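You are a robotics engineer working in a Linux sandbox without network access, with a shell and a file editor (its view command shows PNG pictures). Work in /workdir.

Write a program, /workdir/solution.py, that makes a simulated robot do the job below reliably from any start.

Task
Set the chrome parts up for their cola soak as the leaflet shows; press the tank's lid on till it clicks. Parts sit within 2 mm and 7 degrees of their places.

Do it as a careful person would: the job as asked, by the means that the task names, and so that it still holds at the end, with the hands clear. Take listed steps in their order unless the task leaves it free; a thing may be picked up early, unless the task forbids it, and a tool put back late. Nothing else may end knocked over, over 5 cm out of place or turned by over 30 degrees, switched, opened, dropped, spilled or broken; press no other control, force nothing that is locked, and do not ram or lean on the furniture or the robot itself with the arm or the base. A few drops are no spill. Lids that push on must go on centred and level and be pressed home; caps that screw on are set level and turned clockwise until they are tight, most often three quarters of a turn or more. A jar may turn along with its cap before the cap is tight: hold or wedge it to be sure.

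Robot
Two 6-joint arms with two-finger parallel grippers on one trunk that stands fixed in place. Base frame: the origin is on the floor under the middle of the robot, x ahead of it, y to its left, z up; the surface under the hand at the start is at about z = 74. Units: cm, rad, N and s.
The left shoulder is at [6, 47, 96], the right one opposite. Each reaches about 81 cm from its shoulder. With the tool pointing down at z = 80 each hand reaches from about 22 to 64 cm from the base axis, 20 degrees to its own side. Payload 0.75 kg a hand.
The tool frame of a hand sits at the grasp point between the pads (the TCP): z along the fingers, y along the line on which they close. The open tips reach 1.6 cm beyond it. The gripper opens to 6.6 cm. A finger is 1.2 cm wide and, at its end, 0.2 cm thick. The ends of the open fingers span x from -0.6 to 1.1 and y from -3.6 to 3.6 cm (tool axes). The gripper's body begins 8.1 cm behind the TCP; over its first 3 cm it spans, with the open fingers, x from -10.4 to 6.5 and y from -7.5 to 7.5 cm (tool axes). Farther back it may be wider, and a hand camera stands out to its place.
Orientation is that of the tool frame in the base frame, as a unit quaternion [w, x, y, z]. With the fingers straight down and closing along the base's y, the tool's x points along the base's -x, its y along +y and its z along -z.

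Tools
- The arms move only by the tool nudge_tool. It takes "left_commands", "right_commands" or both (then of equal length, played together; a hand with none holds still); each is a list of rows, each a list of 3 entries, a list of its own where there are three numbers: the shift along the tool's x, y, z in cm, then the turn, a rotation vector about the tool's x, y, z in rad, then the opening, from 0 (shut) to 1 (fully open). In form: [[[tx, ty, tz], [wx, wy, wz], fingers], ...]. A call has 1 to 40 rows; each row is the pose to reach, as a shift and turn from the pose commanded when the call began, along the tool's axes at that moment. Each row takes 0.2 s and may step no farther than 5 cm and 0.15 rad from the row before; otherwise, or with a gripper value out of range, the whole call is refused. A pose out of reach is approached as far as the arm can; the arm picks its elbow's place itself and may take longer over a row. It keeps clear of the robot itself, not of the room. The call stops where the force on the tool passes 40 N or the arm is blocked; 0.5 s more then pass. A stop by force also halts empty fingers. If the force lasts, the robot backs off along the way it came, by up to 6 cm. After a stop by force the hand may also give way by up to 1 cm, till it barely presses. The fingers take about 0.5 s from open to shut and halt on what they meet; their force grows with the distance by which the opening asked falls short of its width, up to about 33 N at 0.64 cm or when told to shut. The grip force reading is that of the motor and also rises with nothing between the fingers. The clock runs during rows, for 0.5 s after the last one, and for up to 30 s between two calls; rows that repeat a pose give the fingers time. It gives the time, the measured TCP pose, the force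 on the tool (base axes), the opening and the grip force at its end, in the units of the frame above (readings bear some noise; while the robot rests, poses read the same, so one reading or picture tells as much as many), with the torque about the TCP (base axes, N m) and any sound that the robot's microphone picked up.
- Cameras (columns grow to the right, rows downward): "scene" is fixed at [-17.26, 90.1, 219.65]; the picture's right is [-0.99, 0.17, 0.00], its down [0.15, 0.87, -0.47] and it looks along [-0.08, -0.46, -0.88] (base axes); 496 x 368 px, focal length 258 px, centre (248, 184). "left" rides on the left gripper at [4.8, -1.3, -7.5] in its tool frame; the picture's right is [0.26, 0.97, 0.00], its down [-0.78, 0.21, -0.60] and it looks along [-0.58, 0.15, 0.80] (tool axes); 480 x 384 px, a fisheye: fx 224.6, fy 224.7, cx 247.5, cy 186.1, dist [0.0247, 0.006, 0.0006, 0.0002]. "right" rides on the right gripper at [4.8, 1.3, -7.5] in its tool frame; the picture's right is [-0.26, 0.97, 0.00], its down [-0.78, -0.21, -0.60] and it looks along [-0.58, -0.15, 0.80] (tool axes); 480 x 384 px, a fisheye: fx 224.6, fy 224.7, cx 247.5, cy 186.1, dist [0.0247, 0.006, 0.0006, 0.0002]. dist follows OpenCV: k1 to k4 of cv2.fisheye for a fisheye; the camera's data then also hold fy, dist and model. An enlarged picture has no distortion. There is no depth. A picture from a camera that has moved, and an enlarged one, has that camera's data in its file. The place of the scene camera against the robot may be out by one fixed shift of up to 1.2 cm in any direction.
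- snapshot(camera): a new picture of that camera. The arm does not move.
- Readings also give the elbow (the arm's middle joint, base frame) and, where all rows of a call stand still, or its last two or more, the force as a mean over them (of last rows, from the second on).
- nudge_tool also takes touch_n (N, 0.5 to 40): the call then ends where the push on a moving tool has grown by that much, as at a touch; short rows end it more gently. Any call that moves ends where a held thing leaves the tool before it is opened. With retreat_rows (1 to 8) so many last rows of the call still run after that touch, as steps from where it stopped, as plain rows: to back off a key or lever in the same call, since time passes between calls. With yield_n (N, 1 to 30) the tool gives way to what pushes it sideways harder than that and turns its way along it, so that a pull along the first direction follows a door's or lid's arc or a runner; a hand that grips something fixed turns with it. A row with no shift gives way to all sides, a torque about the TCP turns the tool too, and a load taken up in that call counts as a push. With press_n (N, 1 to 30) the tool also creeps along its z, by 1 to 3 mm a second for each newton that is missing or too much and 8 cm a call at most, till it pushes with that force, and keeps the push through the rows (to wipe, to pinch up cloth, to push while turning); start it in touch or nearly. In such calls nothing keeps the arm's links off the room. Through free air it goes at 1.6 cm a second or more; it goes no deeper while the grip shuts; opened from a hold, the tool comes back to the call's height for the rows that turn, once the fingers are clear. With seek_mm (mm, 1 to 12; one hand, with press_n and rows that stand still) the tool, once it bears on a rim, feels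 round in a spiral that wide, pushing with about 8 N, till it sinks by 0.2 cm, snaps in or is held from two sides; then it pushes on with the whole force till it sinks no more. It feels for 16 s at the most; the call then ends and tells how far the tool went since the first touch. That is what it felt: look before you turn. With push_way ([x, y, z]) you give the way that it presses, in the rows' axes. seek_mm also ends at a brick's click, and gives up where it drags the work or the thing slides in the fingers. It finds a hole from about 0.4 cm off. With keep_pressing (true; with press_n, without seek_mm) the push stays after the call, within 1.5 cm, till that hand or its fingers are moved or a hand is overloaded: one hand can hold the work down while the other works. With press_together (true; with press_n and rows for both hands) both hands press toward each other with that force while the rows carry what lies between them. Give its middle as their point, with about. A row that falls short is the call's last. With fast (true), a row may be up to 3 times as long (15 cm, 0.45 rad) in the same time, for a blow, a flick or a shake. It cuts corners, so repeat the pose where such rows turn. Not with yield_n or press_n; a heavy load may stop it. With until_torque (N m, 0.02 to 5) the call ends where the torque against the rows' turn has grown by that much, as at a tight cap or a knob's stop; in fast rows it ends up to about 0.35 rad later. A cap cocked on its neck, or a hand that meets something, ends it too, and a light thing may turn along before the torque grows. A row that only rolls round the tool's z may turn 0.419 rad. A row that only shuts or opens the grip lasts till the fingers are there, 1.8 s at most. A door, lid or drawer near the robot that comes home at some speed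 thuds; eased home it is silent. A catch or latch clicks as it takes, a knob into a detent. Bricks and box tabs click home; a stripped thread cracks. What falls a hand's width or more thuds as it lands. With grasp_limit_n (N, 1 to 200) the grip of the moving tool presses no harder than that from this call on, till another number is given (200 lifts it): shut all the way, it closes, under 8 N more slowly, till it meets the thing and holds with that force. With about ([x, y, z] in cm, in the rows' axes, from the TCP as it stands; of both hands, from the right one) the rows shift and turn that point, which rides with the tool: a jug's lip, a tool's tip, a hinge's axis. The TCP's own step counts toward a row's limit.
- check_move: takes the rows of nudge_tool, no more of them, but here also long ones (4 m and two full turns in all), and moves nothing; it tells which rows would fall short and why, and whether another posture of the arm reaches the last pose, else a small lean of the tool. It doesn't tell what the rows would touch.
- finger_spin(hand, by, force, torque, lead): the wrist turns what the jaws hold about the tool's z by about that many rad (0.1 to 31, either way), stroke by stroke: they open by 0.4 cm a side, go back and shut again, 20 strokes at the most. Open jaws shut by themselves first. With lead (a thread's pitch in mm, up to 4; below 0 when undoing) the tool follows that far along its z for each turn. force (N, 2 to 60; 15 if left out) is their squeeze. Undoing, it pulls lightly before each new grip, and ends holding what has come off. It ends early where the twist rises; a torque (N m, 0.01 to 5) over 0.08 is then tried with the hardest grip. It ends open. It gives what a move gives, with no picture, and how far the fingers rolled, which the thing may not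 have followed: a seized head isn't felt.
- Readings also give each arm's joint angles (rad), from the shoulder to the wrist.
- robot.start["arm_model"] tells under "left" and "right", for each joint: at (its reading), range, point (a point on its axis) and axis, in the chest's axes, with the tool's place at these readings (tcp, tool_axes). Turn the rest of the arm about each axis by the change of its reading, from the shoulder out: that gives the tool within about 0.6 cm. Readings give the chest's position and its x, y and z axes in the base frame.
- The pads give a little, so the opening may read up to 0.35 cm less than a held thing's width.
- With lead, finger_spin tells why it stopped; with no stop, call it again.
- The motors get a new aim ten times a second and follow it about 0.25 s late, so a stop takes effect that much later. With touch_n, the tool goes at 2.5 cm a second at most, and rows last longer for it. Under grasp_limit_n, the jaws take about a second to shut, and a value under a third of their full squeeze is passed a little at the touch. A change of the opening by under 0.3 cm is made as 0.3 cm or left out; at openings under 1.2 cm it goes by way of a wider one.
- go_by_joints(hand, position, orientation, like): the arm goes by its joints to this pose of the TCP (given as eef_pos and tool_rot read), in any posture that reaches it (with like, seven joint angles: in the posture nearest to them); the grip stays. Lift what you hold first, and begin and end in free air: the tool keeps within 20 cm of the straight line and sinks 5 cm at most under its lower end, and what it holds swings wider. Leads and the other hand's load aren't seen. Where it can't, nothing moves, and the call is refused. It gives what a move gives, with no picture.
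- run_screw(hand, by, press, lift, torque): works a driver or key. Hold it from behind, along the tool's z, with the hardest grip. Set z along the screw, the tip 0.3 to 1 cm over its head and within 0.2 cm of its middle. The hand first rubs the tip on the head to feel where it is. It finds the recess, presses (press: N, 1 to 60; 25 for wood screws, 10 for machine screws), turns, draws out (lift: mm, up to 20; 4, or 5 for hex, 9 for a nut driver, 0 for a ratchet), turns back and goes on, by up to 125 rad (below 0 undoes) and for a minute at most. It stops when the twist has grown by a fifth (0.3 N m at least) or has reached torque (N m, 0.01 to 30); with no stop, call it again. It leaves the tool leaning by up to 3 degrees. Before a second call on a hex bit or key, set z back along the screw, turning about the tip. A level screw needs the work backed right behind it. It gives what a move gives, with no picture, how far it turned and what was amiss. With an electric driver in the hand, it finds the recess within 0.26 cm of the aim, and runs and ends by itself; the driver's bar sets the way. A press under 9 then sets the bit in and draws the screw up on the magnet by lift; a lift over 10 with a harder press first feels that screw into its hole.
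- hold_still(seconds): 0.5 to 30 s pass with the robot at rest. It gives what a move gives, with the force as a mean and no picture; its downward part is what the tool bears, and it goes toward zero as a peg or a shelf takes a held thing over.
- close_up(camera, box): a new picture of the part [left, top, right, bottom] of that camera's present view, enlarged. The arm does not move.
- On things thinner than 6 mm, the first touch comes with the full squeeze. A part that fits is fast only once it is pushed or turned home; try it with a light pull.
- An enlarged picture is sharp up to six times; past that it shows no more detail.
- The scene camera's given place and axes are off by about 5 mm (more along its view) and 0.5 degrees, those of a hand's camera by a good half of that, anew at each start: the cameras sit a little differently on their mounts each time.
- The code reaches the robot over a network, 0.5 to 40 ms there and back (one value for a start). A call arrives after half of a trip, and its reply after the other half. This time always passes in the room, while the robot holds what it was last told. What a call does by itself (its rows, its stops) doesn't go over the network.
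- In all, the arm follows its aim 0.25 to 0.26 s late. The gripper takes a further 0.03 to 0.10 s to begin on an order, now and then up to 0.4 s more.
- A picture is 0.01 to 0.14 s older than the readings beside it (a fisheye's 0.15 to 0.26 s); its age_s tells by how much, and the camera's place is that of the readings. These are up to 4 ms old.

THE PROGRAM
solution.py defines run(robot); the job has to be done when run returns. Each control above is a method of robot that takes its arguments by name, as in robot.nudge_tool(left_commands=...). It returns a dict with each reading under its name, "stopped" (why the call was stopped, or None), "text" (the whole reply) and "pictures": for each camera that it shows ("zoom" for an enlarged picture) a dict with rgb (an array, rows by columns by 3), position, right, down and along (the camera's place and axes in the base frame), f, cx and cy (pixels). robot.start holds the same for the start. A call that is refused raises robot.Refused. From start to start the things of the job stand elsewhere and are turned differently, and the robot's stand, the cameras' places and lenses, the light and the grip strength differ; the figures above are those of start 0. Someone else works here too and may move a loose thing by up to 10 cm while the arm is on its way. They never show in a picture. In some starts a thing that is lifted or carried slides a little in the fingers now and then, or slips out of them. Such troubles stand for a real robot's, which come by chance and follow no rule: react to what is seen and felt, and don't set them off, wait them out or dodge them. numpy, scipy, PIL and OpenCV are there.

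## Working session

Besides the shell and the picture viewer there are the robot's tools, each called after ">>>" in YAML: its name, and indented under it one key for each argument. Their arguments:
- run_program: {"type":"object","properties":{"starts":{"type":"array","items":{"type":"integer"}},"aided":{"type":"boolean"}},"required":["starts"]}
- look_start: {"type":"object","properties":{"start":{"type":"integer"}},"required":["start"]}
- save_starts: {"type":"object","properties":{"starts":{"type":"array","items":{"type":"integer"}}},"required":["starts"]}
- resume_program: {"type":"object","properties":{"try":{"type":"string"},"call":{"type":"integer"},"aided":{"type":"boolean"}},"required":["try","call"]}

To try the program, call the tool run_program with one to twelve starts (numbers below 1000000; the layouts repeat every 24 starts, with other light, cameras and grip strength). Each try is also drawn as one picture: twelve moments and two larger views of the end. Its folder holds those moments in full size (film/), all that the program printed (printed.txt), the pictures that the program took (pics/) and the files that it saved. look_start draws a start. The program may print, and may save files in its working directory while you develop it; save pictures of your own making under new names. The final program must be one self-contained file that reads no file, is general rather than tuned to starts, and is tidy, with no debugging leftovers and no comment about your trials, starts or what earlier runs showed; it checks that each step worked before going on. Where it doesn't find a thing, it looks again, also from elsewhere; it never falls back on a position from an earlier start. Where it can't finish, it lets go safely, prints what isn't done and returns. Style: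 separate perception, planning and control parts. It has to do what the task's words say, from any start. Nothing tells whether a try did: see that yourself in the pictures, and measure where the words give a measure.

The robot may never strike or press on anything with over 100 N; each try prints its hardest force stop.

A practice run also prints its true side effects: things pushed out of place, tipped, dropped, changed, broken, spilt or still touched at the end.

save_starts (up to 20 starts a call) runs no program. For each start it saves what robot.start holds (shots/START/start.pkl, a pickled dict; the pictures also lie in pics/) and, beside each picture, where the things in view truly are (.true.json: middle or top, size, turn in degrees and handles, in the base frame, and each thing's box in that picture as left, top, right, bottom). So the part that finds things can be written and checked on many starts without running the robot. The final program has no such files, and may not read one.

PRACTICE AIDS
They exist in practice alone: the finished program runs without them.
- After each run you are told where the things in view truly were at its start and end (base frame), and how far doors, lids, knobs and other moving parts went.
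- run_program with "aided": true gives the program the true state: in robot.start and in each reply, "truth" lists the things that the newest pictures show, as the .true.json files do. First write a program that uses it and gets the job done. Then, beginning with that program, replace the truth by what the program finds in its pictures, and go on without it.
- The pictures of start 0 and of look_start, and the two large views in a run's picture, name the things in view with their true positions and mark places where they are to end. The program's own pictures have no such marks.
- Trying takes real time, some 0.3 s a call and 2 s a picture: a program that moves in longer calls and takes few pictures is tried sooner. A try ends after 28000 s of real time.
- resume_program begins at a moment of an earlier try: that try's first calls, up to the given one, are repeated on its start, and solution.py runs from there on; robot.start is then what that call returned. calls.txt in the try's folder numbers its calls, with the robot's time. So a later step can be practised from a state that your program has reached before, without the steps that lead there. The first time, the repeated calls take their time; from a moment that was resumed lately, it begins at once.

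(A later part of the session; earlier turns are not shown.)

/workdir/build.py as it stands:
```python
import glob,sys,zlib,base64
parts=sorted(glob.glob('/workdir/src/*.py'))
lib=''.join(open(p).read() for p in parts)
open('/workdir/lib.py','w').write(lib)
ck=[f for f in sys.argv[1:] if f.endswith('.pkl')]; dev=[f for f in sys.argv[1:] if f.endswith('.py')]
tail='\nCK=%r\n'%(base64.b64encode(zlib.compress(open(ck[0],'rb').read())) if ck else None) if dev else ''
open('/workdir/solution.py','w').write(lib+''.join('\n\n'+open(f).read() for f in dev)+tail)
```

```bash
cd /workdir && python3 build.py dev.py t_a.py && cat dev.py t_a.py | head -150; cat res.py
```

```text
# ---- dev instrumentation
import pickle,time
np.set_printoptions(precision=2,suppress=True,linewidth=200)
LOG=open('log.txt','w'); REC=[]; CROPS=[]
_print=print
def log(*a): _print(f'[{len(REC)}]',*a,file=LOG,flush=True)
def fmt(d): return '(%.1f %.1f %.1f mm; %.1f %.1f %.1f deg)'%tuple(np.asarray(d)*np.r_[10,10,10,57.3,57.3,57.3])
class Rec:
    def __init__(s,r): s.r=r; s.start=r.start; s.Refused=r.Refused; s.truth=r.start.get('truth')
    def __getattr__(s,n):
        def f(**k):
            try: rep=getattr(s.r,n)(**k)
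            except s.r.Refused as e: log('REFUSED',n,str(e)[:200]); REC.append((n,k,None)); raise
            REC.append((n,k,{a:(b if a!='pictures' else {c:{x:y for x,y in p.items() if x!='rgb'} for c,p in b.items()}) for a,b in rep.items()}))
            if rep.get('truth'): s.truth=rep['truth']
            if rep.get('stopped'): log('STOP',n,rep['stopped'])
            for l in rep['text'].split('\n'):
                if any(w in l for w in('sound','heard','click','thud','short')): log('TEXT',l[:200])
            return rep
        return f
def overlay_(view,sh,T,blockers,text,size=300):
    uv=view.project(apply(T,sh.corners)); c=(uv.max(0)+uv.min(0))/2; half=min(np.ptp(uv,axis=0).max()*.6+4,260); z=size/(2*half); o=c-half
    im=cv2.warpAffine(view.rgb,np.array([[z,0,-o[0]*z],[0,z,-o[1]*z]]),(size,size),flags=cv2.INTER_LINEAR); im=np.ascontiguousarray((255*(im/255.)**.7).astype(np.uint8))
    i=sh.visible(apply(inv(T),view.T[:3,3])); i=i[in_sight(view,apply(T,sh.points[i]),blockers)]
    for p in (view.project(apply(T,sh.points[i]))-o)*z: cv2.circle(im,(int(p[0]+.5),int(p[1]+.5)),0,(255,0,255),-1)
    cv2.putText(im,text,(2,12),0,.42,(0,0,0),3); cv2.putText(im,text,(2,12),0,.42,(255,255,0),1); return im
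_fit=fit_shape; _efit=Eyes.fit; CUR=[None]
def fit_shape(shape,guess,views,spread,blockers=(),starts=4):
    f=_fit(shape,guess,views,spread,blockers,starts)
    if CUR[0]:
        t=f'{CUR[0]} q{f.quality:.2f}'; log('fit',t,'seen %.0f'%f.seen,fmt(difference(f.T,guess))); CROPS.append(overlay_(views[-1],shape,f.T,blockers,f'{len(REC)} {t}'))
    return f
def efit(self,views,thing,*a,**k):
    CUR[0]=thing.kind.name+(' held' if isinstance(thing.carrier,Arm) else '')
    try: return _efit(self,views,thing,*a,**k)
    finally: CUR[0]=None
Eyes.fit=efit
_anchor=anchor
def anchor(cal,shot,origin):
    b=cal.camera(shot.q); ok=_anchor(cal,shot,origin)
    if tuple(origin)!=(0,0): log('anchor',ok,fmt(difference(cal.camera(shot.q),b)))
    return ok
def traced(cls,n,show=lambda *a:''):
    g=getattr(cls,n)
    def f(self,*a,**k):
        log(n,*[getattr(getattr(x,'kind',0),'name',None) or getattr(x,'side',None) or ('%s %s %.1f tilt %.0f'%(x.arm.side,x.thing.kind.name,x.cost,180-tilt_of(x.poses[0]@x.grip.T)/DEG) if isinstance(x,Plan) else '') for x in a]); r=g(self,*a,**k); t=show(self,a,r)
        if t: log(' ->',n,t)
        return r
    setattr(cls,n,f)
for n in('pick','move','put_away','hand_over','drag','insert','close_lid','release'): traced(Hands,n)
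for n in('take_stock','bring_tank','check_load','centre_rack','make_room','rescue'): traced(Job,n)
_settle=Arm.settle
def settle(self,T,*a):
    n=len(REC); r=_settle(self,T,*a); log('settle',len(REC)-n,'%.2f'%r,fmt(difference(self.T,T))); return r
Arm.settle=settle
def finish(robot):
    pickle.dump(dict(rec=REC,start=robot.start),open('rec.pkl','wb'))
    for k in range(0,len(CROPS),24):
        c=CROPS[k:k+24]; c=c+[0*c[0]]*(-len(c)%6); cv2.imwrite(f'fits{k//24}.jpg',np.vstack([np.hstack(c[i:i+6]) for i in range(0,len(c),6)])[...,::-1])
_sink=Arm.sink
def sink(self,T,*a,**k):
    self.trace=T; r=_sink(self,T,*a,**k); self.trace=None; log('sunk %.2f'%(self.T[2,3]-T[2,3]),' | '.join(TR)); TR.clear(); return r
Arm.sink=sink; Arm.trace=None; TR=[]
_step=Arm.step
def step(self,goal,way,push=None):
    r=_step(self,goal,way,push)
    if self.trace is None and push is not None and way.any(): log('pushed',fmt(difference(self.T,self.cal.tool(goal))),'at',self.T[:3,3],self.force)
    if self.trace is not None: TR.append('%.1f %.1f %.1f'%tuple(10*difference(self.T,self.trace)[:3])+(' p%.1f F%.0f'%(push,self.force[2]) if push else ''))
    return r
Arm.step=step
import io,base64,zlib
def _named(): return {('SEATS',i):s for i,s in enumerate(SEATS)}|{'STAND_SEAT':STAND_SEAT}|{k:v for k,v in globals().items() if isinstance(v,(Kind,Shape)) or (isinstance(v,type) and v.__module__==Kind.__module__)}
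def checkpoint(state,robot):
    ids={id(v):k for k,v in _named().items()}; ids[id(robot)]='robot'
    class P(pickle.Pickler):
        def persistent_id(s,o): return ids.get(id(o))
    b=io.BytesIO(); P(b).dump((len(REC),{k:v for k,v in robot.start.items()},state)); open(f'ck{len(REC)}.pkl','wb').write(b.getvalue()); log('CHECKPOINT')
def restore(robot):
    names=_named()|{'robot':robot}
    class U(pickle.Unpickler):
        def persistent_load(s,k): return names[k]
    n,start,state=U(io.BytesIO(zlib.decompress(base64.b64decode(CK)))).load(); robot.start=start; REC.extend([('',{},None)]*n)
    S={s.name:s for s in SEATS+[STAND_SEAT]}
    for a in state.arms: a.__dict__.setdefault('heard','')
    state.__dict__.setdefault('bias',np.zeros(3)); state.__dict__.setdefault('rescues',0); state.room.__dict__.setdefault('heap',Thing(None,np.eye(4)))
    for t in state.room.things:
        t.seat=t.seat and S[t.seat.name]; t.__dict__.setdefault('detours',0); t.__dict__.setdefault('quality',0); t.__dict__.setdefault('seatings',int(bool(t.seat))); t.__dict__.setdefault('gripped',t.local)
    if getattr(state,'held',0): state.held=(*state.held[:2],S[state.held[2].name])
    return state
_ph=Hands.press_home
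def press_home(self,arm,lid):
    arm.trace=self.room.one(tank_kind).T@pose((0,0,LID_SEAT))@inv(lid.local); arm.trace=pose(arm.T[:3,3]-lid.T[:3,3]+apply(self.room.one(tank_kind).T,(0,0,LID_SEAT)))
    try: return _ph(self,arm,lid)
    finally: arm.trace=None; log('pressed',' | '.join(TR)); TR.clear()
Hands.press_home=press_home
FITS=[]
_fit2=fit_shape
def fit_shape(shape,guess,views,spread,blockers=(),starts=4):
    f=_fit2(shape,guess,views,spread,blockers,starts)
    if CUR[0]:
        nm={id(v):k for k,v in globals().items() if isinstance(v,Shape)}; v=views[0]
        FITS.append(dict(n=len(REC),name=CUR[0],guess=guess,spread=spread,T=f.T,q=f.quality,cam=v.T,zoom=v.dist is None,blockers=[(nm[id(s)],T,m) for s,T,m in list(blockers)+v.blockers]))
    return f
_finish=finish
def finish(robot):
    pickle.dump(FITS,open('fits.pkl','wb')); _finish(robot)
_ns=Job.next_step
def next_step(self):
    if getattr(self,'held',None): h,self.held=self.held,None; _sh(self,*h)
    else:
        try: _ns(self)
        except Exception as e:
            import traceback; log('TROUBLE',repr(e) if isinstance(e,Trouble) else traceback.format_exc()); raise
    log('STATE',' '.join('%s(%.2f %.2f %.2f %.0f/%.0f)'%(t.kind.name[-3:],*t.local[:3,3],yaw_of(t.local)/DEG,tilt_of(t.local)/DEG) for t in self.room.things if t.seat or self.station is None)); checkpoint(self,self.eyes.robot)
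Job.next_step=next_step
_sh=Job.seat_held
def seat_held(self,*h):
    self.held=h; checkpoint(self,self.eyes.robot); self.held=None; _sh(self,*h)
Job.seat_held=seat_held
_ts=Job.take_stock
def take_stock(self):
    checkpoint(self,self.eyes.robot); _ts(self); log('STOCK',' '.join('%s(%.1f %.1f %.1f %.0f/%.0f)'%(t.kind.name[-3:],*t.middle,yaw_of(t.T)/DEG,tilt_of(t.T)/DEG) for t in self.room.things))
Job.take_stock=take_stock
_ho=Thing.height_over
def height_over(self,T):
    h=_ho(self,T); log('height',self.kind.name,'%.2f'%h,fmt(difference(self.T,T))); return h
Thing.height_over=height_over
def run(robot):
    robot=Rec(robot)
    try: (restore(robot) if CK else Job(robot)).run()
    finally: finish(robot)
_se=Job.search
def search(self,kind,*a):
    log('SEARCH',kind.name); return _se(self,kind,*a)
Job.search=search
_ff=fallen_fit
def fallen_fit(views,board,things,kind,centre):
    fit=_ff(views,board,things,kind,centre); tr=[(t['centre'],t.get('tilt')) for t in (TRUTH[0].truth or []) if 'centre' in t and t['name'].endswith(kind.name)]
    log('FALLEN',kind.name,'%.3f'%fit.quality,apply(fit.T,kind.body.middle),'x',fit.T[:3,0],'z',fit.T[:3,2],tr,'centre',centre)
    for v in views[-3:]: CROPS.append(overlay_(v,kind.shape,fit.T,[],f'{len(REC)} fallen {kind.name}'))
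    pickle.dump(dict(kind=kind.name,centre=centre,board=vars(board),things=[(t.kind.name,t.T) for t in things],truth=TRUTH[0].truth,
        views=[dict(jpg=cv2.imencode('.png',v.rgb)[1],T=v.T,f=v.f,centre=v.centre,dist=v.dist,blockers=[('FINGER' if s is FINGER else 'WRIST',T,m) for s,T,m in v.blockers]) for v in views]),open(f'fallen{len(REC)}.pkl','wb'))
    return fit
TRUTH=[None]; _ri=Rec.__init__
def rinit(s,r): _ri(s,r); TRUTH[0]=s
Rec.__init__=rinit
# short summary of runs: troubles from the dev logs
import sys,re
for d in sys.argv[1:]:
    L=open(d+'/log.txt').read().split('\n')
    print(d[5:],'|',' ; '.join(l[:l.index(']')+1]+l[l.index(']')+1:].replace('TROUBLE Trouble','')[:70] for l in L if 'TROUBLE' in l or 'REFUSED' in l or 'force' in l),'| anchor fails',sum('anchor False' in l for l in L),'| inserts',sum('] insert' in l for l in L),'heights',sum('] height' in l for l in L),'centre',sum('centre_rack' in l for l in L))
```

>>> run_program:
  starts: [113,117,109,108,114,118,119,120,121,122,123,124]

```text
start 113: the program ran to its end; ended at 819 s after 629 calls; force stops 0; side effects: none; picture: runs/041_start113/film.png
truly, at the start (base frame, cm): yellow soak rack middle [35.8, 18.5, 76.8], turned -96.0 degrees; large chrome rim middle [53.2, 31.3, 75.5], turned 106.0 degrees; large chrome rim middle [49.5, 19.6, 75.5], turned -26.0 degrees; large chrome grille middle [61.6, 17.9, 76.1], turned -80.0 degrees; long chrome bumper middle [38.3, 3.0, 75.9], turned 81.0 degrees; small red funnel middle [28.5, -5.9, 76.5], turned 61.0 degrees; blue tank lid middle [59.8, -27.5, 76.0], turned -90.0 degrees; teal club t-shirt middle [50.4, 49.1, 78.1], its own corners (two of the hem, then the upper outer ends) [[36.9, 53.5, 74.2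], [50.5, 50.9, 74.1], [41.9, 41.5, 74.3], [43.5, 57.0, 74.1]], the middle of its top edge [64.4, 48.2, 74.9], 13% lying open; glass soak tank middle [57.8, -4.0, 77.7], turned -90.0 degrees; wooden funnel stand middle [45.3, -25.5, 75.6], turned -90.0 degrees
truly, at the end (base frame, cm): yellow soak rack middle [49.5, 5.6, 77.4], turned -92.0 degrees; large chrome rim middle [49.7, 10.3, 76.4], turned 58.0 degrees; large chrome rim middle [49.4, 0.9, 76.4], turned 30.0 degrees; large chrome grille middle [53.2, 5.5, 77.0], turned -92.0 degrees; long chrome bumper middle [45.9, 5.8, 76.8], turned 88.0 degrees; small red funnel middle [49.6, 5.6, 83.5], turned 137.0 degrees; blue tank lid middle [49.6, 5.6, 81.4], turned -92.0 degrees; shipping label middle [45.5, -48.0, 81.5], turned -90.0 degrees; wooden funnel stand middle [45.3, -25.5, 75.6], turned -90.0 degrees; label feeder middle [48.1, -48.0, 77.7], turned -90.0 degrees; teal club t-shirt middle [50.4, 49.1, 78.1], its own corners (two of the hem, then the upper outer ends) [[36.9, 53.5, 74.2], [50.5, 50.9, 74.1], [41.9, 41.5, 74.3], [43.5, 57.0, 74.1]], the middle of its top edge [64.4, 48.2, 74.9], 13% lying open; brown carton left wall middle [28.0, -64.0, 74.8], turned to 2.0 degrees (shut 90.0, open 0.0); brown carton left bottom flap middle [19.5, -64.0, 74.8], turned to 0.0 degrees (shut 90.0, open 0.0); brown carton left top flap middle [36.5, -64.0, 74.8], turned to 0.0 degrees (shut 90.0, open 0.0); brown carton middle [28.0, -67.5, 74.2], turned -90.0 degrees; brown carton front bottom flap middle [19.1, -67.5, 74.2], turned to 0.0 degrees (shut 90.0, open 0.0)
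truly, parts that move: brown carton left wall turns from 90 (shut) to 0 (open) degrees: 2 at the start, 2 to 2 on the way, 2 at the end; brown carton left bottom flap turns from 90 (shut) to 0 (open) degrees: 0 at the start, 0 to 0 on the way, 0 at the end; brown carton left top flap turns from 90 (shut) to 0 (open) degrees: 0 at the start, 0 to 0 on the way, 0 at the end; brown carton front bottom flap turns from 90 (shut) to 0 (open) degrees: 0 at the start, 0 to 0 on the way, 0 at the end; brown carton front top flap turns from 90 (shut) to 0 (open) degrees: 0 at the start, 0 to 0 on the way, 0 at the end
Trouble: the grille cannot be set down as it is held

start 117: the program ran to its end; ended at 1640 s after 1201 calls; force stops 0; side effects: none; picture: runs/041_start117/film.png
truly, at the start (base frame, cm): yellow soak rack middle [38.0, -0.6, 76.9], turned 110.0 degrees; large chrome rim middle [49.2, 29.1, 75.5], turned 100.0 degrees; large chrome rim middle [46.6, 20.0, 75.5], turned -130.0 degrees; large chrome grille middle [38.4, 14.1, 76.1], turned 145.0 degrees; long chrome bumper middle [40.9, -20.4, 75.9], turned 177.0 degrees; small red funnel middle [34.8, -13.8, 76.5], turned 89.0 degrees; blue tank lid middle [59.8, -27.5, 76.0], turned -90.0 degrees; wooden funnel stand middle [45.3, -25.5, 75.6], turned -90.0 degrees; glass soak tank middle [57.8, -4.0, 77.7], turned -90.0 degrees; green project board middle [64.8, -4.0, 74.3], turned -90.0 degrees; shipping label middle [45.5, -48.0, 81.5], turned -90.0 degrees; label feeder middle [48.1, -48.0, 77.7], turned -90.0 degrees
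truly, at the end (base frame, cm): yellow soak rack middle [45.1, 1.5, 77.4], turned -93.0 degrees; large chrome rim middle [44.8, -3.2, 76.4], turned -145.0 degrees; large chrome rim middle [45.4, 6.2, 76.4], turned 176.0 degrees; large chrome grille middle [48.7, 1.3, 77.0], turned -93.0 degrees; long chrome bumper middle [41.5, 1.7, 76.8], turned -93.0 degrees; small red funnel middle [45.0, 1.6, 83.5], turned -33.0 degrees; blue tank lid middle [45.0, 1.5, 81.4], turned -93.0 degrees; shipping label middle [45.5, -48.0, 81.5], turned -90.0 degrees; wooden funnel stand middle [45.3, -25.5, 75.6], turned -90.0 degrees; label feeder middle [48.1, -48.0, 77.7], turned -90.0 degrees; teal club t-shirt middle [50.5, 49.1, 78.1], its own corners (two of the hem, then the upper outer ends) [[36.9, 53.5, 74.2], [50.5, 50.9, 74.1], [41.9, 41.4, 74.3], [43.5, 57.0, 74.1]], the middle of its top edge [64.4, 48.2, 74.9], 13% lying open; brown carton left wall middle [28.0, -64.0, 74.8], turned to 2.0 degrees (shut 90.0, open 0.0); brown carton left bottom flap middle [19.5, -64.0, 74.8], turned to 0.0 degrees (shut 90.0, open 0.0); brown carton left top flap middle [36.5, -64.0, 74.8], turned to 0.0 degrees (shut 90.0, open 0.0); brown carton middle [28.0, -67.5, 74.2], turned -90.0 degrees; brown carton front bottom flap middle [19.1, -67.5, 74.2], turned to 0.0 degrees (shut 90.0, open 0.0)
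truly, parts that move: brown carton left wall turns from 90 (shut) to 0 (open) degrees: 2 at the start, 2 to 2 on the way, 2 at the end; brown carton left bottom flap turns from 90 (shut) to 0 (open) degrees: 0 at the start, 0 to 0 on the way, 0 at the end; brown carton left top flap turns from 90 (shut) to 0 (open) degrees: 0 at the start, 0 to 0 on the way, 0 at the end; brown carton front bottom flap turns from 90 (shut) to 0 (open) degrees: 0 at the start, 0 to 0 on the way, 0 at the end; brown carton front top flap turns from 90 (shut) to 0 (open) degrees: 0 at the start, 0 to 0 on the way, 0 at the end
Trouble: the left arm was stopped on its way: stopped in row 14 (left hand): the held thing left the tool; the commanded pose is now the measured one
Trouble: the left arm was stopped on its way: stopped in row 37 (left hand): the held thing left the tool; the commanded pose is now the measured one
Trouble: the left arm was stopped on its way: stopped in row 40 (left hand): the held thing left the tool; the commanded pose is now the measured one
Trouble: the left arm was stopped on its way: stopped in row 4 (left hand): the held thing left the tool; the commanded pose is now the measured one
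Trouble: the right arm was stopped on its way: stopped in row 1 (right hand): the held thing left the tool; the commanded pose is now the measured one

start 109: the program ran to its end; ended at 956 s after 757 calls; force stops 0; side effects: none; picture: runs/041_start109/film.png
truly, at the start (base frame, cm): yellow soak rack middle [34.8, 12.8, 76.7], turned -104.0 degrees; large chrome rim middle [46.2, 28.8, 75.5], turned -111.0 degrees; large chrome rim middle [41.2, -1.0, 75.5], turned 101.0 degrees; large chrome grille middle [38.2, -10.7, 76.1], turned 46.0 degrees; long chrome bumper middle [57.6, 19.5, 75.9], turned 79.0 degrees; small red funnel middle [37.0, -29.3, 76.5], turned 76.0 degrees; blue tank lid middle [59.8, -27.5, 76.0], turned -90.0 degrees; wooden funnel stand middle [45.3, -25.5, 75.6], turned -90.0 degrees; glass soak tank middle [57.8, -4.0, 77.7], turned -90.0 degrees; shipping label middle [45.5, -48.0, 81.5], turned -90.0 degrees; green project board middle [64.8, -4.0, 74.3], turned -90.0 degrees
truly, at the end (base frame, cm): yellow soak rack middle [44.2, -7.6, 77.4], turned -80.0 degrees; large chrome rim middle [45.1, -12.2, 76.4], turned 25.0 degrees; large chrome rim middle [43.4, -3.0, 76.4], turned 34.0 degrees; large chrome grille middle [47.8, -6.9, 77.0], turned -80.0 degrees; long chrome bumper middle [40.7, -8.3, 76.8], turned -80.0 degrees; small red funnel middle [44.2, -7.7, 83.5], turned -128.0 degrees; blue tank lid middle [44.2, -7.6, 81.4], turned -80.0 degrees; shipping label middle [45.5, -48.0, 81.5], turned -90.0 degrees; wooden funnel stand middle [45.3, -25.5, 75.6], turned -90.0 degrees; label feeder middle [48.1, -48.0, 77.7], turned -90.0 degrees; teal club t-shirt middle [50.5, 49.1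, 78.1], its own corners (two of the hem, then the upper outer ends) [[36.9, 53.5, 74.2], [50.5, 50.9, 74.1], [41.9, 41.4, 74.3], [43.5, 57.0, 74.1]], the middle of its top edge [64.4, 48.2, 74.9], 13% lying open; brown carton left wall middle [28.0, -64.0, 74.8], turned to 2.0 degrees (shut 90.0, open 0.0); brown carton left bottom flap middle [19.5, -64.0, 74.8], turned to 0.0 degrees (shut 90.0, open 0.0); brown carton left top flap middle [36.5, -64.0, 74.8], turned to 0.0 degrees (shut 90.0, open 0.0); glass soak tank middle [44.2, -7.6, 77.7], turned -80.0 degrees; brown carton middle [28.0, -67.5, 74.2], turned -90.0 degrees
truly, parts that move: brown carton left wall turns from 90 (shut) to 0 (open) degrees: 2 at the start, 2 to 2 on the way, 2 at the end; brown carton left bottom flap turns from 90 (shut) to 0 (open) degrees: 0 at the start, 0 to 0 on the way, 0 at the end; brown carton left top flap turns from 90 (shut) to 0 (open) degrees: 0 at the start, 0 to 0 on the way, 0 at the end; brown carton front bottom flap turns from 90 (shut) to 0 (open) degrees: 0 at the start, 0 to 0 on the way, 0 at the end; brown carton front top flap turns from 90 (shut) to 0 (open) degrees: 0 at the start, 0 to 0 on the way, 0 at the end
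Trouble: the rim does not show where it should be

start 108: the program ran to its end; ended at 1534 s after 1111 calls; force stops 0; side effects: none; picture: runs/041_start108/film.png
truly, at the start (base frame, cm): yellow soak rack middle [59.3, 13.5, 76.9], turned -90.0 degrees; large chrome rim middle [46.2, 27.5, 75.4], turned 26.0 degrees; large chrome rim middle [30.6, 16.1, 74.9], turned -43.0 degrees; large chrome grille middle [45.4, 10.5, 76.1], turned -130.0 degrees; long chrome bumper middle [35.6, 4.0, 75.8], turned 179.0 degrees; small red funnel middle [35.4, -10.7, 75.6], turned 27.0 degrees; blue tank lid middle [59.8, -32.5, 76.0], turned -90.0 degrees; glass soak tank middle [57.8, -9.0, 77.7], turned -90.0 degrees; teal club t-shirt middle [50.4, 44.1, 78.1], its own corners (two of the hem, then the upper outer ends) [[36.9, 48.5, 74.2], [50.5, 45.9, 74.1], [41.9, 36.5, 74.3], [43.5, 52.0, 74.1]], the middle of its top edge [64.4, 43.2, 74.9], 13% lying open; wooden funnel stand middle [45.3, -30.5, 75.6], turned -90.0 degrees
truly, at the end (base frame, cm): yellow soak rack middle [57.3, 17.6, 76.9], turned -90.0 degrees; large chrome rim middle [46.2, 27.5, 75.4], turned 26.0 degrees; large chrome rim middle [30.6, 16.1, 74.9], turned -43.0 degrees; large chrome grille middle [45.3, 12.6, 76.1], turned -180.0 degrees; long chrome bumper middle [41.3, 20.1, 75.9], turned 0.0 degrees; small red funnel middle [35.4, -10.7, 75.6], turned 27.0 degrees; blue tank lid middle [59.8, -32.5, 76.0], turned -90.0 degrees; shipping label middle [45.5, -53.0, 81.5], turned -90.0 degrees; wooden funnel stand middle [45.3, -30.5, 75.6], turned -90.0 degrees; label feeder middle [48.1, -53.0, 77.7], turned -90.0 degrees; teal club t-shirt middle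 [50.4, 44.1, 78.1], its own corners (two of the hem, then the upper outer ends) [[36.9, 48.5, 74.2], [50.5, 45.9, 74.1], [41.9, 36.5, 74.3], [43.5, 52.0, 74.1]], the middle of its top edge [64.4, 43.2, 74.9], 13% lying open; brown carton left wall middle [28.0, -69.0, 74.8], turned to 2.0 degrees (shut 90.0, open 0.0); brown carton left top flap middle [36.5, -69.0, 74.8], turned to 0.0 degrees (shut 90.0, open 0.0); brown carton left bottom flap middle [19.5, -69.0, 74.8], turned to 0.0 degrees (shut 90.0, open 0.0)
truly, parts that move: brown carton left wall turns from 90 (shut) to 0 (open) degrees: 2 at the start, 2 to 2 on the way, 2 at the end; brown carton left bottom flap turns from 90 (shut) to 0 (open) degrees: 0 at the start, 0 to 0 on the way, 0 at the end; brown carton left top flap turns from 90 (shut) to 0 (open) degrees: 0 at the start, 0 to 0 on the way, 0 at the end; brown carton front top flap turns from 90 (shut) to 0 (open) degrees: 0 at the start, 0 to 0 on the way, 0 at the end
Trouble: something is in the way under the left hand
Trouble: something is in the way under the left hand
Trouble: something is in the way under the left hand
Trouble: something is in the way under the left hand
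Trouble: something is in the way under the left hand
Trouble: something is in the way under the left hand
Trouble: something is in the way under the left hand
Trouble: something is in the way under the left hand
Trouble: something is in the way under the left hand
Trouble: something is in the way under the left hand
Trouble: something is in the way under the left hand
Trouble: something is in the way under the left hand
Not done: the rack into the tank
Not done: a rim onto the left peg
Not done: a rim onto the right peg
Not done: the grille into the short slot
Not done: the bumper into the long slot
Not done: the lid onto the tank
Not done: the funnel into the lid's neck

start 114: the program ran to its end; ended at 972 s after 793 calls; force stops 0; side effects: none; picture: runs/041_start114/film.png
truly, at the start (base frame, cm): yellow soak rack middle [60.4, 25.3, 76.9], turned -155.0 degrees; large chrome rim middle [38.3, 34.3, 75.5], turned -29.0 degrees; large chrome rim middle [45.9, -3.4, 75.5], turned -12.0 degrees; large chrome grille middle [31.9, -8.2, 75.5], turned -130.0 degrees; long chrome bumper middle [37.9, 20.8, 75.9], turned 108.0 degrees; small red funnel middle [30.2, 6.9, 76.5], turned -150.0 degrees; blue tank lid middle [59.9, -16.2, 76.0], turned -93.0 degrees; wooden funnel stand middle [45.3, -15.5, 75.6], turned -90.0 degrees; shipping label middle [45.5, -38.0, 81.5], turned -90.0 degrees; glass soak tank middle [57.8, 6.0, 77.7], turned -90.0 degrees
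truly, at the end (base frame, cm): yellow soak rack middle [45.7, 2.1, 77.4], turned -98.0 degrees; large chrome rim middle [46.4, 6.7, 76.4], turned 81.0 degrees; large chrome rim middle [45.1, -2.6, 76.4], turned 34.0 degrees; large chrome grille middle [49.2, 1.5, 77.0], turned -98.0 degrees; long chrome bumper middle [42.2, 2.6, 76.8], turned -98.0 degrees; small red funnel middle [45.7, 1.9, 83.5], turned 5.0 degrees; blue tank lid middle [45.6, 2.0, 81.4], turned -98.0 degrees; shipping label middle [45.5, -38.0, 81.5], turned -90.0 degrees; brown carton left wall middle [28.0, -54.0, 74.8], turned to 2.0 degrees (shut 90.0, open 0.0); label feeder middle [48.1, -38.0, 77.7], turned -90.0 degrees; brown carton left bottom flap middle [19.5, -54.0, 74.8], turned to 0.0 degrees (shut 90.0, open 0.0); brown carton left top flap middle [36.5, -54.0, 74.8], turned to 0.0 degrees (shut 90.0, open 0.0); brown carton middle [28.0, -57.5, 74.2], turned -90.0 degrees; brown carton front bottom flap middle [19.1, -57.5, 74.2], turned to 0.0 degrees (shut 90.0, open 0.0); brown carton front top flap middle [36.9, -57.5, 74.2], turned to 0.0 degrees (shut 90.0, open 0.0); blue rim set box middle [48.0, -52.5, 75.5], turned -90.0 degrees
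truly, parts that move: brown carton left wall turns from 90 (shut) to 0 (open) degrees: 2 at the start, 2 to 2 on the way, 2 at the end; brown carton left bottom flap turns from 90 (shut) to 0 (open) degrees: 0 at the start, 0 to 0 on the way, 0 at the end; brown carton left top flap turns from 90 (shut) to 0 (open) degrees: 0 at the start, 0 to 0 on the way, 0 at the end; brown carton front bottom flap turns from 90 (shut) to 0 (open) degrees: 0 at the start, 0 to 0 on the way, 0 at the end; brown carton front top flap turns from 90 (shut) to 0 (open) degrees: 0 at the start, 0 to 0 on the way, 0 at the end
Trouble: the lid does not show where it should be

start 118: the program ran to its end; ended at 828 s after 663 calls; force stops 0; side effects: none; picture: runs/041_start118/film.png
truly, at the start (base frame, cm): yellow soak rack middle [60.0, 25.0, 76.9], turned -78.0 degrees; large chrome rim middle [48.5, 37.5, 75.5], turned 163.0 degrees; large chrome rim middle [46.3, 21.4, 75.5], turned 22.0 degrees; large chrome grille middle [33.2, 19.3, 75.5], turned 137.0 degrees; long chrome bumper middle [42.5, 3.9, 75.9], turned 58.0 degrees; small red funnel middle [35.4, -11.0, 75.6], turned -76.0 degrees; blue tank lid middle [59.8, -17.5, 76.0], turned -90.0 degrees; wooden funnel stand middle [45.3, -15.5, 75.6], turned -90.0 degrees; shipping label middle [45.5, -38.0, 81.5], turned -90.0 degrees; glass soak tank middle [57.8, 6.0, 77.7], turned -90.0 degrees; label feeder middle [48.1, -38.0, 77.7], turned -90.0 degrees
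truly, at the end (base frame, cm): yellow soak rack middle [44.4, 3.8, 77.4], turned -89.0 degrees; large chrome rim middle [44.4, -0.9, 76.4], turned -91.0 degrees; large chrome rim middle [44.3, 8.5, 76.4], turned -22.0 degrees; large chrome grille middle [48.0, 3.8, 77.0], turned -89.0 degrees; long chrome bumper middle [40.8, 3.7, 76.8], turned -89.0 degrees; small red funnel middle [44.5, 3.8, 83.5], turned 94.0 degrees; blue tank lid middle [44.4, 3.8, 81.4], turned -89.0 degrees; shipping label middle [45.5, -38.0, 81.5], turned -90.0 degrees; brown carton left wall middle [28.0, -54.0, 74.8], turned to 2.0 degrees (shut 90.0, open 0.0); label feeder middle [48.1, -38.0, 77.7], turned -90.0 degrees; brown carton left bottom flap middle [19.5, -54.0, 74.8], turned to 0.0 degrees (shut 90.0, open 0.0); brown carton left top flap middle [36.5, -54.0, 74.8], turned to 0.0 degrees (shut 90.0, open 0.0); brown carton middle [28.0, -57.5, 74.2], turned -90.0 degrees; brown carton front bottom flap middle [19.1, -57.5, 74.2], turned to 0.0 degrees (shut 90.0, open 0.0); brown carton front top flap middle [36.9, -57.5, 74.2], turned to 0.0 degrees (shut 90.0, open 0.0); blue rim set box middle [48.0, -52.5, 75.5], turned -90.0 degrees
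truly, parts that move: brown carton left wall turns from 90 (shut) to 0 (open) degrees: 2 at the start, 2 to 2 on the way, 2 at the end; brown carton left bottom flap turns from 90 (shut) to 0 (open) degrees: 0 at the start, 0 to 0 on the way, 0 at the end; brown carton left top flap turns from 90 (shut) to 0 (open) degrees: 0 at the start, 0 to 0 on the way, 0 at the end; brown carton front bottom flap turns from 90 (shut) to 0 (open) degrees: 0 at the start, 0 to 0 on the way, 0 at the end; brown carton front top flap turns from 90 (shut) to 0 (open) degrees: 0 at the start, 0 to 0 on the way, 0 at the end
Trouble: the bumper does not show where it should be

start 119: the program ran to its end; ended at 849 s after 694 calls; force stops 0; side effects: none; picture: runs/041_start119/film.png
truly, at the start (base frame, cm): yellow soak rack middle [36.2, 9.2, 76.8], turned -69.0 degrees; large chrome rim middle [42.4, 28.5, 75.2], turned 87.0 degrees; large chrome rim middle [45.3, -3.8, 75.5], turned -152.0 degrees; large chrome grille middle [38.8, -11.7, 76.1], turned 23.0 degrees; long chrome bumper middle [39.6, -21.5, 75.9], turned 180.0 degrees; small red funnel middle [36.2, -29.0, 76.5], turned -132.0 degrees; blue tank lid middle [59.8, -32.5, 76.0], turned -90.0 degrees; wooden funnel stand middle [45.3, -30.5, 75.6], turned -90.0 degrees; shipping label middle [45.5, -53.0, 81.5], turned -90.0 degrees; glass soak tank middle [57.8, -9.0, 77.7], turned -90.0 degrees; label feeder middle [48.1, -53.0, 77.7], turned -90.0 degrees; green project board middle [64.8, -9.0, 74.3], turned -90.0 degrees
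truly, at the end (base frame, cm): yellow soak rack middle [45.2, -11.1, 77.4], turned -90.0 degrees; large chrome rim middle [45.2, -15.7, 76.4], turned 90.0 degrees; large chrome rim middle [45.2, -6.4, 76.4], turned -65.0 degrees; large chrome grille middle [48.8, -11.0, 77.0], turned -90.0 degrees; long chrome bumper middle [41.7, -11.0, 76.8], turned 90.0 degrees; small red funnel middle [45.3, -11.1, 83.5], turned -14.0 degrees; blue tank lid middle [45.2, -11.1, 81.4], turned -90.0 degrees; shipping label middle [45.5, -53.0, 81.5], turned -90.0 degrees; wooden funnel stand middle [45.3, -30.5, 75.6], turned -90.0 degrees; teal club t-shirt middle [50.5, 44.1, 78.1], its own corners (two of the hem, then the upper outer ends) [[36.9, 48.5, 74.2], [50.5, 45.9, 74.1], [41.9, 36.4, 74.3], [43.5, 52.0, 74.1]], the middle of its top edge [64.4, 43.2, 74.9], 13% lying open; label feeder middle [48.1, -53.0, 77.7], turned -90.0 degrees; glass soak tank middle [45.2, -11.1, 77.7], turned -90.0 degrees; brown carton left wall middle [28.0, -69.0, 74.8], turned to 2.0 degrees (shut 90.0, open 0.0); brown carton left bottom flap middle [19.5, -69.0, 74.8], turned to 0.0 degrees (shut 90.0, open 0.0); brown carton left top flap middle [36.5, -69.0, 74.8], turned to 0.0 degrees (shut 90.0, open 0.0)
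truly, parts that move: brown carton left wall turns from 90 (shut) to 0 (open) degrees: 2 at the start, 2 to 2 on the way, 2 at the end; brown carton left bottom flap turns from 90 (shut) to 0 (open) degrees: 0 at the start, 0 to 0 on the way, 0 at the end; brown carton left top flap turns from 90 (shut) to 0 (open) degrees: 0 at the start, 0 to 0 on the way, 0 at the end; brown carton front top flap turns from 90 (shut) to 0 (open) degrees: 0 at the start, 0 to 0 on the way, 0 at the end
Trouble: the rack does not show where it should be

start 120: the program ran to its end; ended at 855 s after 646 calls; force stops 0; side effects: none; picture: runs/041_start120/film.png
truly, at the start (base frame, cm): yellow soak rack middle [60.8, 24.9, 76.9], turned 136.0 degrees; large chrome rim middle [41.1, 30.7, 75.5], turned -96.0 degrees; large chrome rim middle [39.3, 19.1, 75.5], turned -61.0 degrees; large chrome grille middle [39.2, 25.6, 76.1], turned 170.0 degrees; long chrome bumper middle [35.8, -6.2, 75.7], turned -53.0 degrees; small red funnel middle [45.9, -10.6, 77.1], turned 8.0 degrees; blue tank lid middle [59.8, -22.5, 76.0], turned -90.0 degrees; wooden funnel stand middle [45.3, -20.5, 75.6], turned -90.0 degrees; glass soak tank middle [57.8, 1.0, 77.7], turned -90.0 degrees; shipping label middle [45.5, -43.0, 81.5], turned -90.0 degrees; label feeder middle [48.1, -43.0, 77.7], turned -90.0 degrees; green project board middle [64.8, 1.0, 74.3], turned -90.0 degrees
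truly, at the end (base frame, cm): yellow soak rack middle [43.9, 7.5, 77.4], turned -77.0 degrees; large chrome rim middle [42.8, 12.0, 76.4], turned -129.0 degrees; large chrome rim middle [45.0, 2.9, 76.4], turned -47.0 degrees; large chrome grille middle [47.4, 8.3, 77.0], turned 103.0 degrees; long chrome bumper middle [40.4, 6.6, 76.8], turned 103.0 degrees; small red funnel middle [44.0, 7.5, 83.5], turned 114.0 degrees; blue tank lid middle [44.0, 7.4, 81.4], turned -76.0 degrees; shipping label middle [45.5, -43.0, 81.5], turned -90.0 degrees; label feeder middle [48.1, -43.0, 77.7], turned -90.0 degrees; brown carton left wall middle [28.0, -59.0, 74.8], turned to 2.0 degrees (shut 90.0, open 0.0); wooden funnel stand middle [45.3, -20.5, 75.6], turned -90.0 degrees; brown carton left bottom flap middle [19.5, -59.0, 74.8], turned to 0.0 degrees (shut 90.0, open 0.0); brown carton left top flap middle [36.5, -59.0, 74.8], turned to 0.0 degrees (shut 90.0, open 0.0); brown carton middle [28.0, -62.5, 74.2], turned -90.0 degrees; teal club t-shirt middle [50.4, 54.1, 78.1], its own corners (two of the hem, then the upper outer ends) [[36.9, 58.5, 74.2], [50.5, 55.9, 74.1], [41.9, 46.5, 74.3], [43.5, 62.0, 74.1]], the middle of its top edge [64.4, 53.2, 74.9], 13% lying open; brown carton front bottom flap middle [19.1, -62.5, 74.2], turned to 0.0 degrees (shut 90.0, open 0.0)
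truly, parts that move: brown carton left wall turns from 90 (shut) to 0 (open) degrees: 2 at the start, 2 to 2 on the way, 2 at the end; brown carton left bottom flap turns from 90 (shut) to 0 (open) degrees: 0 at the start, 0 to 0 on the way, 0 at the end; brown carton left top flap turns from 90 (shut) to 0 (open) degrees: 0 at the start, 0 to 0 on the way, 0 at the end; brown carton front bottom flap turns from 90 (shut) to 0 (open) degrees: 0 at the start, 0 to 0 on the way, 0 at the end; brown carton front top flap turns from 90 (shut) to 0 (open) degrees: 0 at the start, 0 to 0 on the way, 0 at the end

start 121: the program ran to its end; ended at 836 s after 686 calls; force stops 0; side effects: none; picture: runs/041_start121/film.png
truly, at the start (base frame, cm): yellow soak rack middle [59.3, 18.5, 76.9], turned -90.0 degrees; large chrome rim middle [49.2, 27.9, 75.5], turned -169.0 degrees; large chrome rim middle [38.7, 18.4, 75.5], turned -177.0 degrees; large chrome grille middle [35.4, -6.1, 75.9], turned 166.0 degrees; long chrome bumper middle [39.2, -13.9, 75.9], turned -27.0 degrees; small red funnel middle [45.3, -25.5, 77.3], turned -90.0 degrees; blue tank lid middle [61.3, -26.5, 76.0], turned 74.0 degrees; glass soak tank middle [57.8, -4.0, 77.7], turned -90.0 degrees; wooden funnel stand middle [45.3, -25.5, 75.6], turned -90.0 degrees; green project board middle [64.8, -4.0, 74.3], turned -90.0 degrees; shipping label middle [45.5, -48.0, 81.5], turned -90.0 degrees; teal club t-shirt middle [50.5, 49.1, 78.1], its own corners (two of the hem, then the upper outer ends) [[36.9, 53.5, 74.2], [50.5, 50.9, 74.1], [41.9, 41.4, 74.3], [43.5, 57.0, 74.1]], the middle of its top edge [64.4, 48.2, 74.9], 13% lying open; label feeder middle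 [48.1, -48.0, 77.7], turned -90.0 degrees
truly, at the end (base frame, cm): yellow soak rack middle [44.9, 2.7, 77.4], turned -103.0 degrees; large chrome rim middle [43.9, -1.8, 76.4], turned -51.0 degrees; large chrome rim middle [46.0, 7.3, 76.4], turned 109.0 degrees; large chrome grille middle [48.5, 1.9, 77.0], turned -103.0 degrees; long chrome bumper middle [41.4, 3.6, 76.8], turned 77.0 degrees; small red funnel middle [44.9, 2.7, 83.5], turned 105.0 degrees; blue tank lid middle [44.9, 2.7, 81.4], turned 77.0 degrees; shipping label middle [45.5, -48.0, 81.5], turned -90.0 degrees; wooden funnel stand middle [45.2, -25.5, 75.6], turned -90.0 degrees; label feeder middle [48.1, -48.0, 77.7], turned -90.0 degrees; teal club t-shirt middle [50.5, 49.1, 78.1], its own corners (two of the hem, then the upper outer ends) [[36.9, 53.5, 74.2], [50.5, 50.9, 74.1], [41.9, 41.4, 74.3], [43.5, 57.0, 74.1]], the middle of its top edge [64.4, 48.2, 74.9], 13% lying open; brown carton left wall middle [28.0, -64.0, 74.8], turned to 2.0 degrees (shut 90.0, open 0.0); brown carton left bottom flap middle [19.5, -64.0, 74.8], turned to 0.0 degrees (shut 90.0, open 0.0); brown carton left top flap middle [36.5, -64.0, 74.8], turned to 0.0 degrees (shut 90.0, open 0.0); brown carton middle [28.0, -67.5, 74.2], turned -90.0 degrees; brown carton front bottom flap middle [19.1, -67.5, 74.2], turned to 0.0 degrees (shut 90.0, open 0.0)
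truly, parts that move: brown carton left wall turns from 90 (shut) to 0 (open) degrees: 2 at the start, 2 to 2 on the way, 2 at the end; brown carton left bottom flap turns from 90 (shut) to 0 (open) degrees: 0 at the start, 0 to 0 on the way, 0 at the end; brown carton left top flap turns from 90 (shut) to 0 (open) degrees: 0 at the start, 0 to 0 on the way, 0 at the end; brown carton front bottom flap turns from 90 (shut) to 0 (open) degrees: 0 at the start, 0 to 0 on the way, 0 at the end; brown carton front top flap turns from 90 (shut) to 0 (open) degrees: 0 at the start, 0 to 0 on the way, 0 at the end

start 122: the program ran to its end; ended at 671 s after 562 calls; force stops 0; side effects: none; picture: runs/041_start122/film.png
truly, at the start (base frame, cm): yellow soak rack middle [61.8, 17.7, 76.9], turned 178.0 degrees; large chrome rim middle [41.0, 27.3, 75.5], turned 54.0 degrees; large chrome rim middle [45.1, 6.3, 75.5], turned 105.0 degrees; large chrome grille middle [50.3, 22.8, 76.1], turned 93.0 degrees; long chrome bumper middle [35.8, 4.6, 75.8], turned -141.0 degrees; small red funnel middle [35.1, -4.9, 76.5], turned 63.0 degrees; blue tank lid middle [60.9, -29.5, 76.0], turned 72.0 degrees; wooden funnel stand middle [45.3, -25.5, 75.6], turned -90.0 degrees; teal club t-shirt middle [50.5, 49.1, 78.1], its own corners (two of the hem, then the upper outer ends) [[36.9, 53.5, 74.2], [50.5, 50.9, 74.1], [41.9, 41.4, 74.3], [43.5, 57.0, 74.1]], the middle of its top edge [64.4, 48.2, 74.9], 13% lying open; shipping label middle [45.5, -48.0, 81.5], turned -90.0 degrees; glass soak tank middle [57.8, -4.0, 77.7], turned -90.0 degrees
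truly, at the end (base frame, cm): yellow soak rack middle [45.3, 1.9, 77.4], turned -84.0 degrees; large chrome rim middle [45.8, -2.8, 76.4], turned 176.0 degrees; large chrome rim middle [44.8, 6.5, 76.4], turned -128.0 degrees; large chrome grille middle [48.9, 2.2, 77.0], turned -84.0 degrees; long chrome bumper middle [41.8, 1.4, 76.8], turned 96.0 degrees; small red funnel middle [45.4, 1.9, 83.5], turned 71.0 degrees; blue tank lid middle [45.4, 1.8, 81.4], turned 97.0 degrees; shipping label middle [45.5, -48.0, 81.5], turned -90.0 degrees; wooden funnel stand middle [45.3, -25.5, 75.6], turned -90.0 degrees; label feeder middle [48.1, -48.0, 77.7], turned -90.0 degrees; teal club t-shirt middle [50.5, 49.1, 78.1], its own corners (two of the hem, then the upper outer ends) [[36.9, 53.5, 74.2], [50.5, 50.9, 74.1], [41.9, 41.4, 74.3], [43.5, 57.0, 74.1]], the middle of its top edge [64.4, 48.2, 74.9], 13% lying open; brown carton left wall middle [28.0, -64.0, 74.8], turned to 2.0 degrees (shut 90.0, open 0.0); brown carton left bottom flap middle [19.5, -64.0, 74.8], turned to 0.0 degrees (shut 90.0, open 0.0); brown carton left top flap middle [36.5, -64.0, 74.8], turned to 0.0 degrees (shut 90.0, open 0.0); brown carton middle [28.0, -67.5, 74.2], turned -90.0 degrees; brown carton front bottom flap middle [19.1, -67.5, 74.2], turned to 0.0 degrees (shut 90.0, open 0.0)
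truly, parts that move: brown carton left wall turns from 90 (shut) to 0 (open) degrees: 2 at the start, 2 to 2 on the way, 2 at the end; brown carton left bottom flap turns from 90 (shut) to 0 (open) degrees: 0 at the start, 0 to 0 on the way, 0 at the end; brown carton left top flap turns from 90 (shut) to 0 (open) degrees: 0 at the start, 0 to 0 on the way, 0 at the end; brown carton front bottom flap turns from 90 (shut) to 0 (open) degrees: 0 at the start, 0 to 0 on the way, 0 at the end; brown carton front top flap turns from 90 (shut) to 0 (open) degrees: 0 at the start, 0 to 0 on the way, 0 at the end

start 123: the program ran to its end; ended at 984 s after 726 calls; force stops 0; side effects: none; picture: runs/041_start123/film.png
truly, at the start (base frame, cm): yellow soak rack middle [58.1, 18.5, 76.9], turned 92.0 degrees; large chrome rim middle [60.9, 31.0, 75.5], turned 120.0 degrees; large chrome rim middle [47.7, 27.6, 75.5], turned -165.0 degrees; large chrome grille middle [45.6, -10.8, 76.1], turned 105.0 degrees; long chrome bumper middle [39.3, -14.0, 75.9], turned -92.0 degrees; small red funnel middle [37.9, 9.8, 77.1], turned -51.0 degrees; blue tank lid middle [61.1, -24.8, 76.0], turned 94.0 degrees; wooden funnel stand middle [45.3, -20.5, 75.6], turned -90.0 degrees; glass soak tank middle [57.8, 1.0, 77.7], turned -90.0 degrees
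truly, at the end (base frame, cm): yellow soak rack middle [43.5, 9.0, 77.4], turned -76.0 degrees; large chrome rim middle [44.7, 4.5, 76.4], turned 70.0 degrees; large chrome rim middle [42.4, 13.6, 76.4], turned 119.0 degrees; large chrome grille middle [47.0, 9.9, 77.0], turned -76.0 degrees; long chrome bumper middle [40.1, 8.1, 76.8], turned -76.0 degrees; small red funnel middle [43.5, 9.0, 83.5], turned -20.0 degrees; blue tank lid middle [43.5, 9.0, 81.4], turned 105.0 degrees; shipping label middle [45.5, -43.0, 81.5], turned -90.0 degrees; label feeder middle [48.1, -43.0, 77.7], turned -90.0 degrees; brown carton left wall middle [28.0, -59.0, 74.8], turned to 2.0 degrees (shut 90.0, open 0.0); wooden funnel stand middle [45.3, -20.5, 75.6], turned -90.0 degrees; brown carton left bottom flap middle [19.5, -59.0, 74.8], turned to 0.0 degrees (shut 90.0, open 0.0); brown carton left top flap middle [36.5, -59.0, 74.8], turned to 0.0 degrees (shut 90.0, open 0.0); teal club t-shirt middle [50.4, 54.1, 78.1], its own corners (two of the hem, then the upper outer ends) [[36.9, 58.5, 74.2], [50.5, 55.9, 74.1], [41.9, 46.5, 74.3], [43.5, 62.0, 74.1]], the middle of its top edge [64.4, 53.2, 74.9], 13% lying open; brown carton middle [28.0, -62.5, 74.2], turned -90.0 degrees; brown carton front bottom flap middle [19.1, -62.5, 74.2], turned to 0.0 degrees (shut 90.0, open 0.0)
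truly, parts that move: brown carton left wall turns from 90 (shut) to 0 (open) degrees: 2 at the start, 2 to 2 on the way, 2 at the end; brown carton left bottom flap turns from 90 (shut) to 0 (open) degrees: 0 at the start, 0 to 0 on the way, 0 at the end; brown carton left top flap turns from 90 (shut) to 0 (open) degrees: 0 at the start, 0 to 0 on the way, 0 at the end; brown carton front bottom flap turns from 90 (shut) to 0 (open) degrees: 0 at the start, 0 to 0 on the way, 0 at the end; brown carton front top flap turns from 90 (shut) to 0 (open) degrees: 0 at the start, 0 to 0 on the way, 0 at the end
Trouble: the fingers stand at 0.0 cm and do not hold the lid

start 124: the program ran to its end; ended at 1131 s after 866 calls; force stops 0; side effects: none; picture: runs/041_start124/film.png
truly, at the start (base frame, cm): yellow soak rack middle [59.3, 23.5, 76.9], turned -90.0 degrees; large chrome rim middle [50.7, 35.1, 75.5], turned -15.0 degrees; large chrome rim middle [42.4, 20.4, 75.5], turned 116.0 degrees; large chrome grille middle [41.6, 13.6, 76.1], turned 14.0 degrees; long chrome bumper middle [35.9, -2.2, 75.8], turned -153.0 degrees; small red funnel middle [36.6, -16.3, 76.5], turned 47.0 degrees; blue tank lid middle [58.0, -24.4, 76.0], turned -4.0 degrees; wooden funnel stand middle [45.3, -20.5, 75.6], turned -90.0 degrees; glass soak tank middle [57.8, 1.0, 77.7], turned -90.0 degrees; shipping label middle [45.5, -43.0, 81.5], turned -90.0 degrees; green project board middle [64.8, 1.0, 74.3], turned -90.0 degrees; label feeder middle [48.1, -43.0, 77.7], turned -90.0 degrees
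truly, at the end (base frame, cm): yellow soak rack middle [44.2, 5.7, 77.4], turned -103.0 degrees; large chrome rim middle [45.3, 10.3, 76.4], turned -81.0 degrees; large chrome rim middle [43.1, 1.2, 76.4], turned -64.0 degrees; large chrome grille middle [47.7, 4.9, 77.0], turned -103.0 degrees; long chrome bumper middle [40.7, 6.5, 76.8], turned -103.0 degrees; small red funnel middle [44.3, 5.7, 83.5], turned -133.0 degrees; blue tank lid middle [44.2, 5.7, 81.4], turned 76.0 degrees; shipping label middle [45.5, -43.0, 81.5], turned -90.0 degrees; label feeder middle [48.1, -43.0, 77.7], turned -90.0 degrees; brown carton left wall middle [28.0, -59.0, 74.8], turned to 2.0 degrees (shut 90.0, open 0.0); wooden funnel stand middle [45.3, -20.5, 75.6], turned -90.0 degrees; brown carton left bottom flap middle [19.5, -59.0, 74.8], turned to 0.0 degrees (shut 90.0, open 0.0); brown carton left top flap middle [36.5, -59.0, 74.8], turned to 0.0 degrees (shut 90.0, open 0.0); brown carton middle [28.0, -62.5, 74.2], turned -90.0 degrees; teal club t-shirt middle [50.5, 54.1, 78.1], its own corners (two of the hem, then the upper outer ends) [[36.9, 58.5, 74.2], [50.5, 55.9, 74.1], [41.9, 46.4, 74.3], [43.5, 62.0, 74.1]], the middle of its top edge [64.4, 53.2, 74.9], 13% lying open; brown carton front bottom flap middle [19.1, -62.5, 74.2], turned to 0.0 degrees (shut 90.0, open 0.0)
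truly, parts that move: brown carton left wall turns from 90 (shut) to 0 (open) degrees: 2 at the start, 2 to 2 on the way, 2 at the end; brown carton left bottom flap turns from 90 (shut) to 0 (open) degrees: 0 at the start, 0 to 0 on the way, 0 at the end; brown carton left top flap turns from 90 (shut) to 0 (open) degrees: 0 at the start, 0 to 0 on the way, 0 at the end; brown carton front bottom flap turns from 90 (shut) to 0 (open) degrees: 0 at the start, 0 to 0 on the way, 0 at the end; brown carton front top flap turns from 90 (shut) to 0 (open) degrees: 0 at the start, 0 to 0 on the way, 0 at the end
Trouble: the right arm was stopped on its way: stopped in row 19 (right hand): the held thing left the tool; the commanded pose is now the measured one
Trouble: the fingers stand at 0.0 cm and do not hold the rim
```

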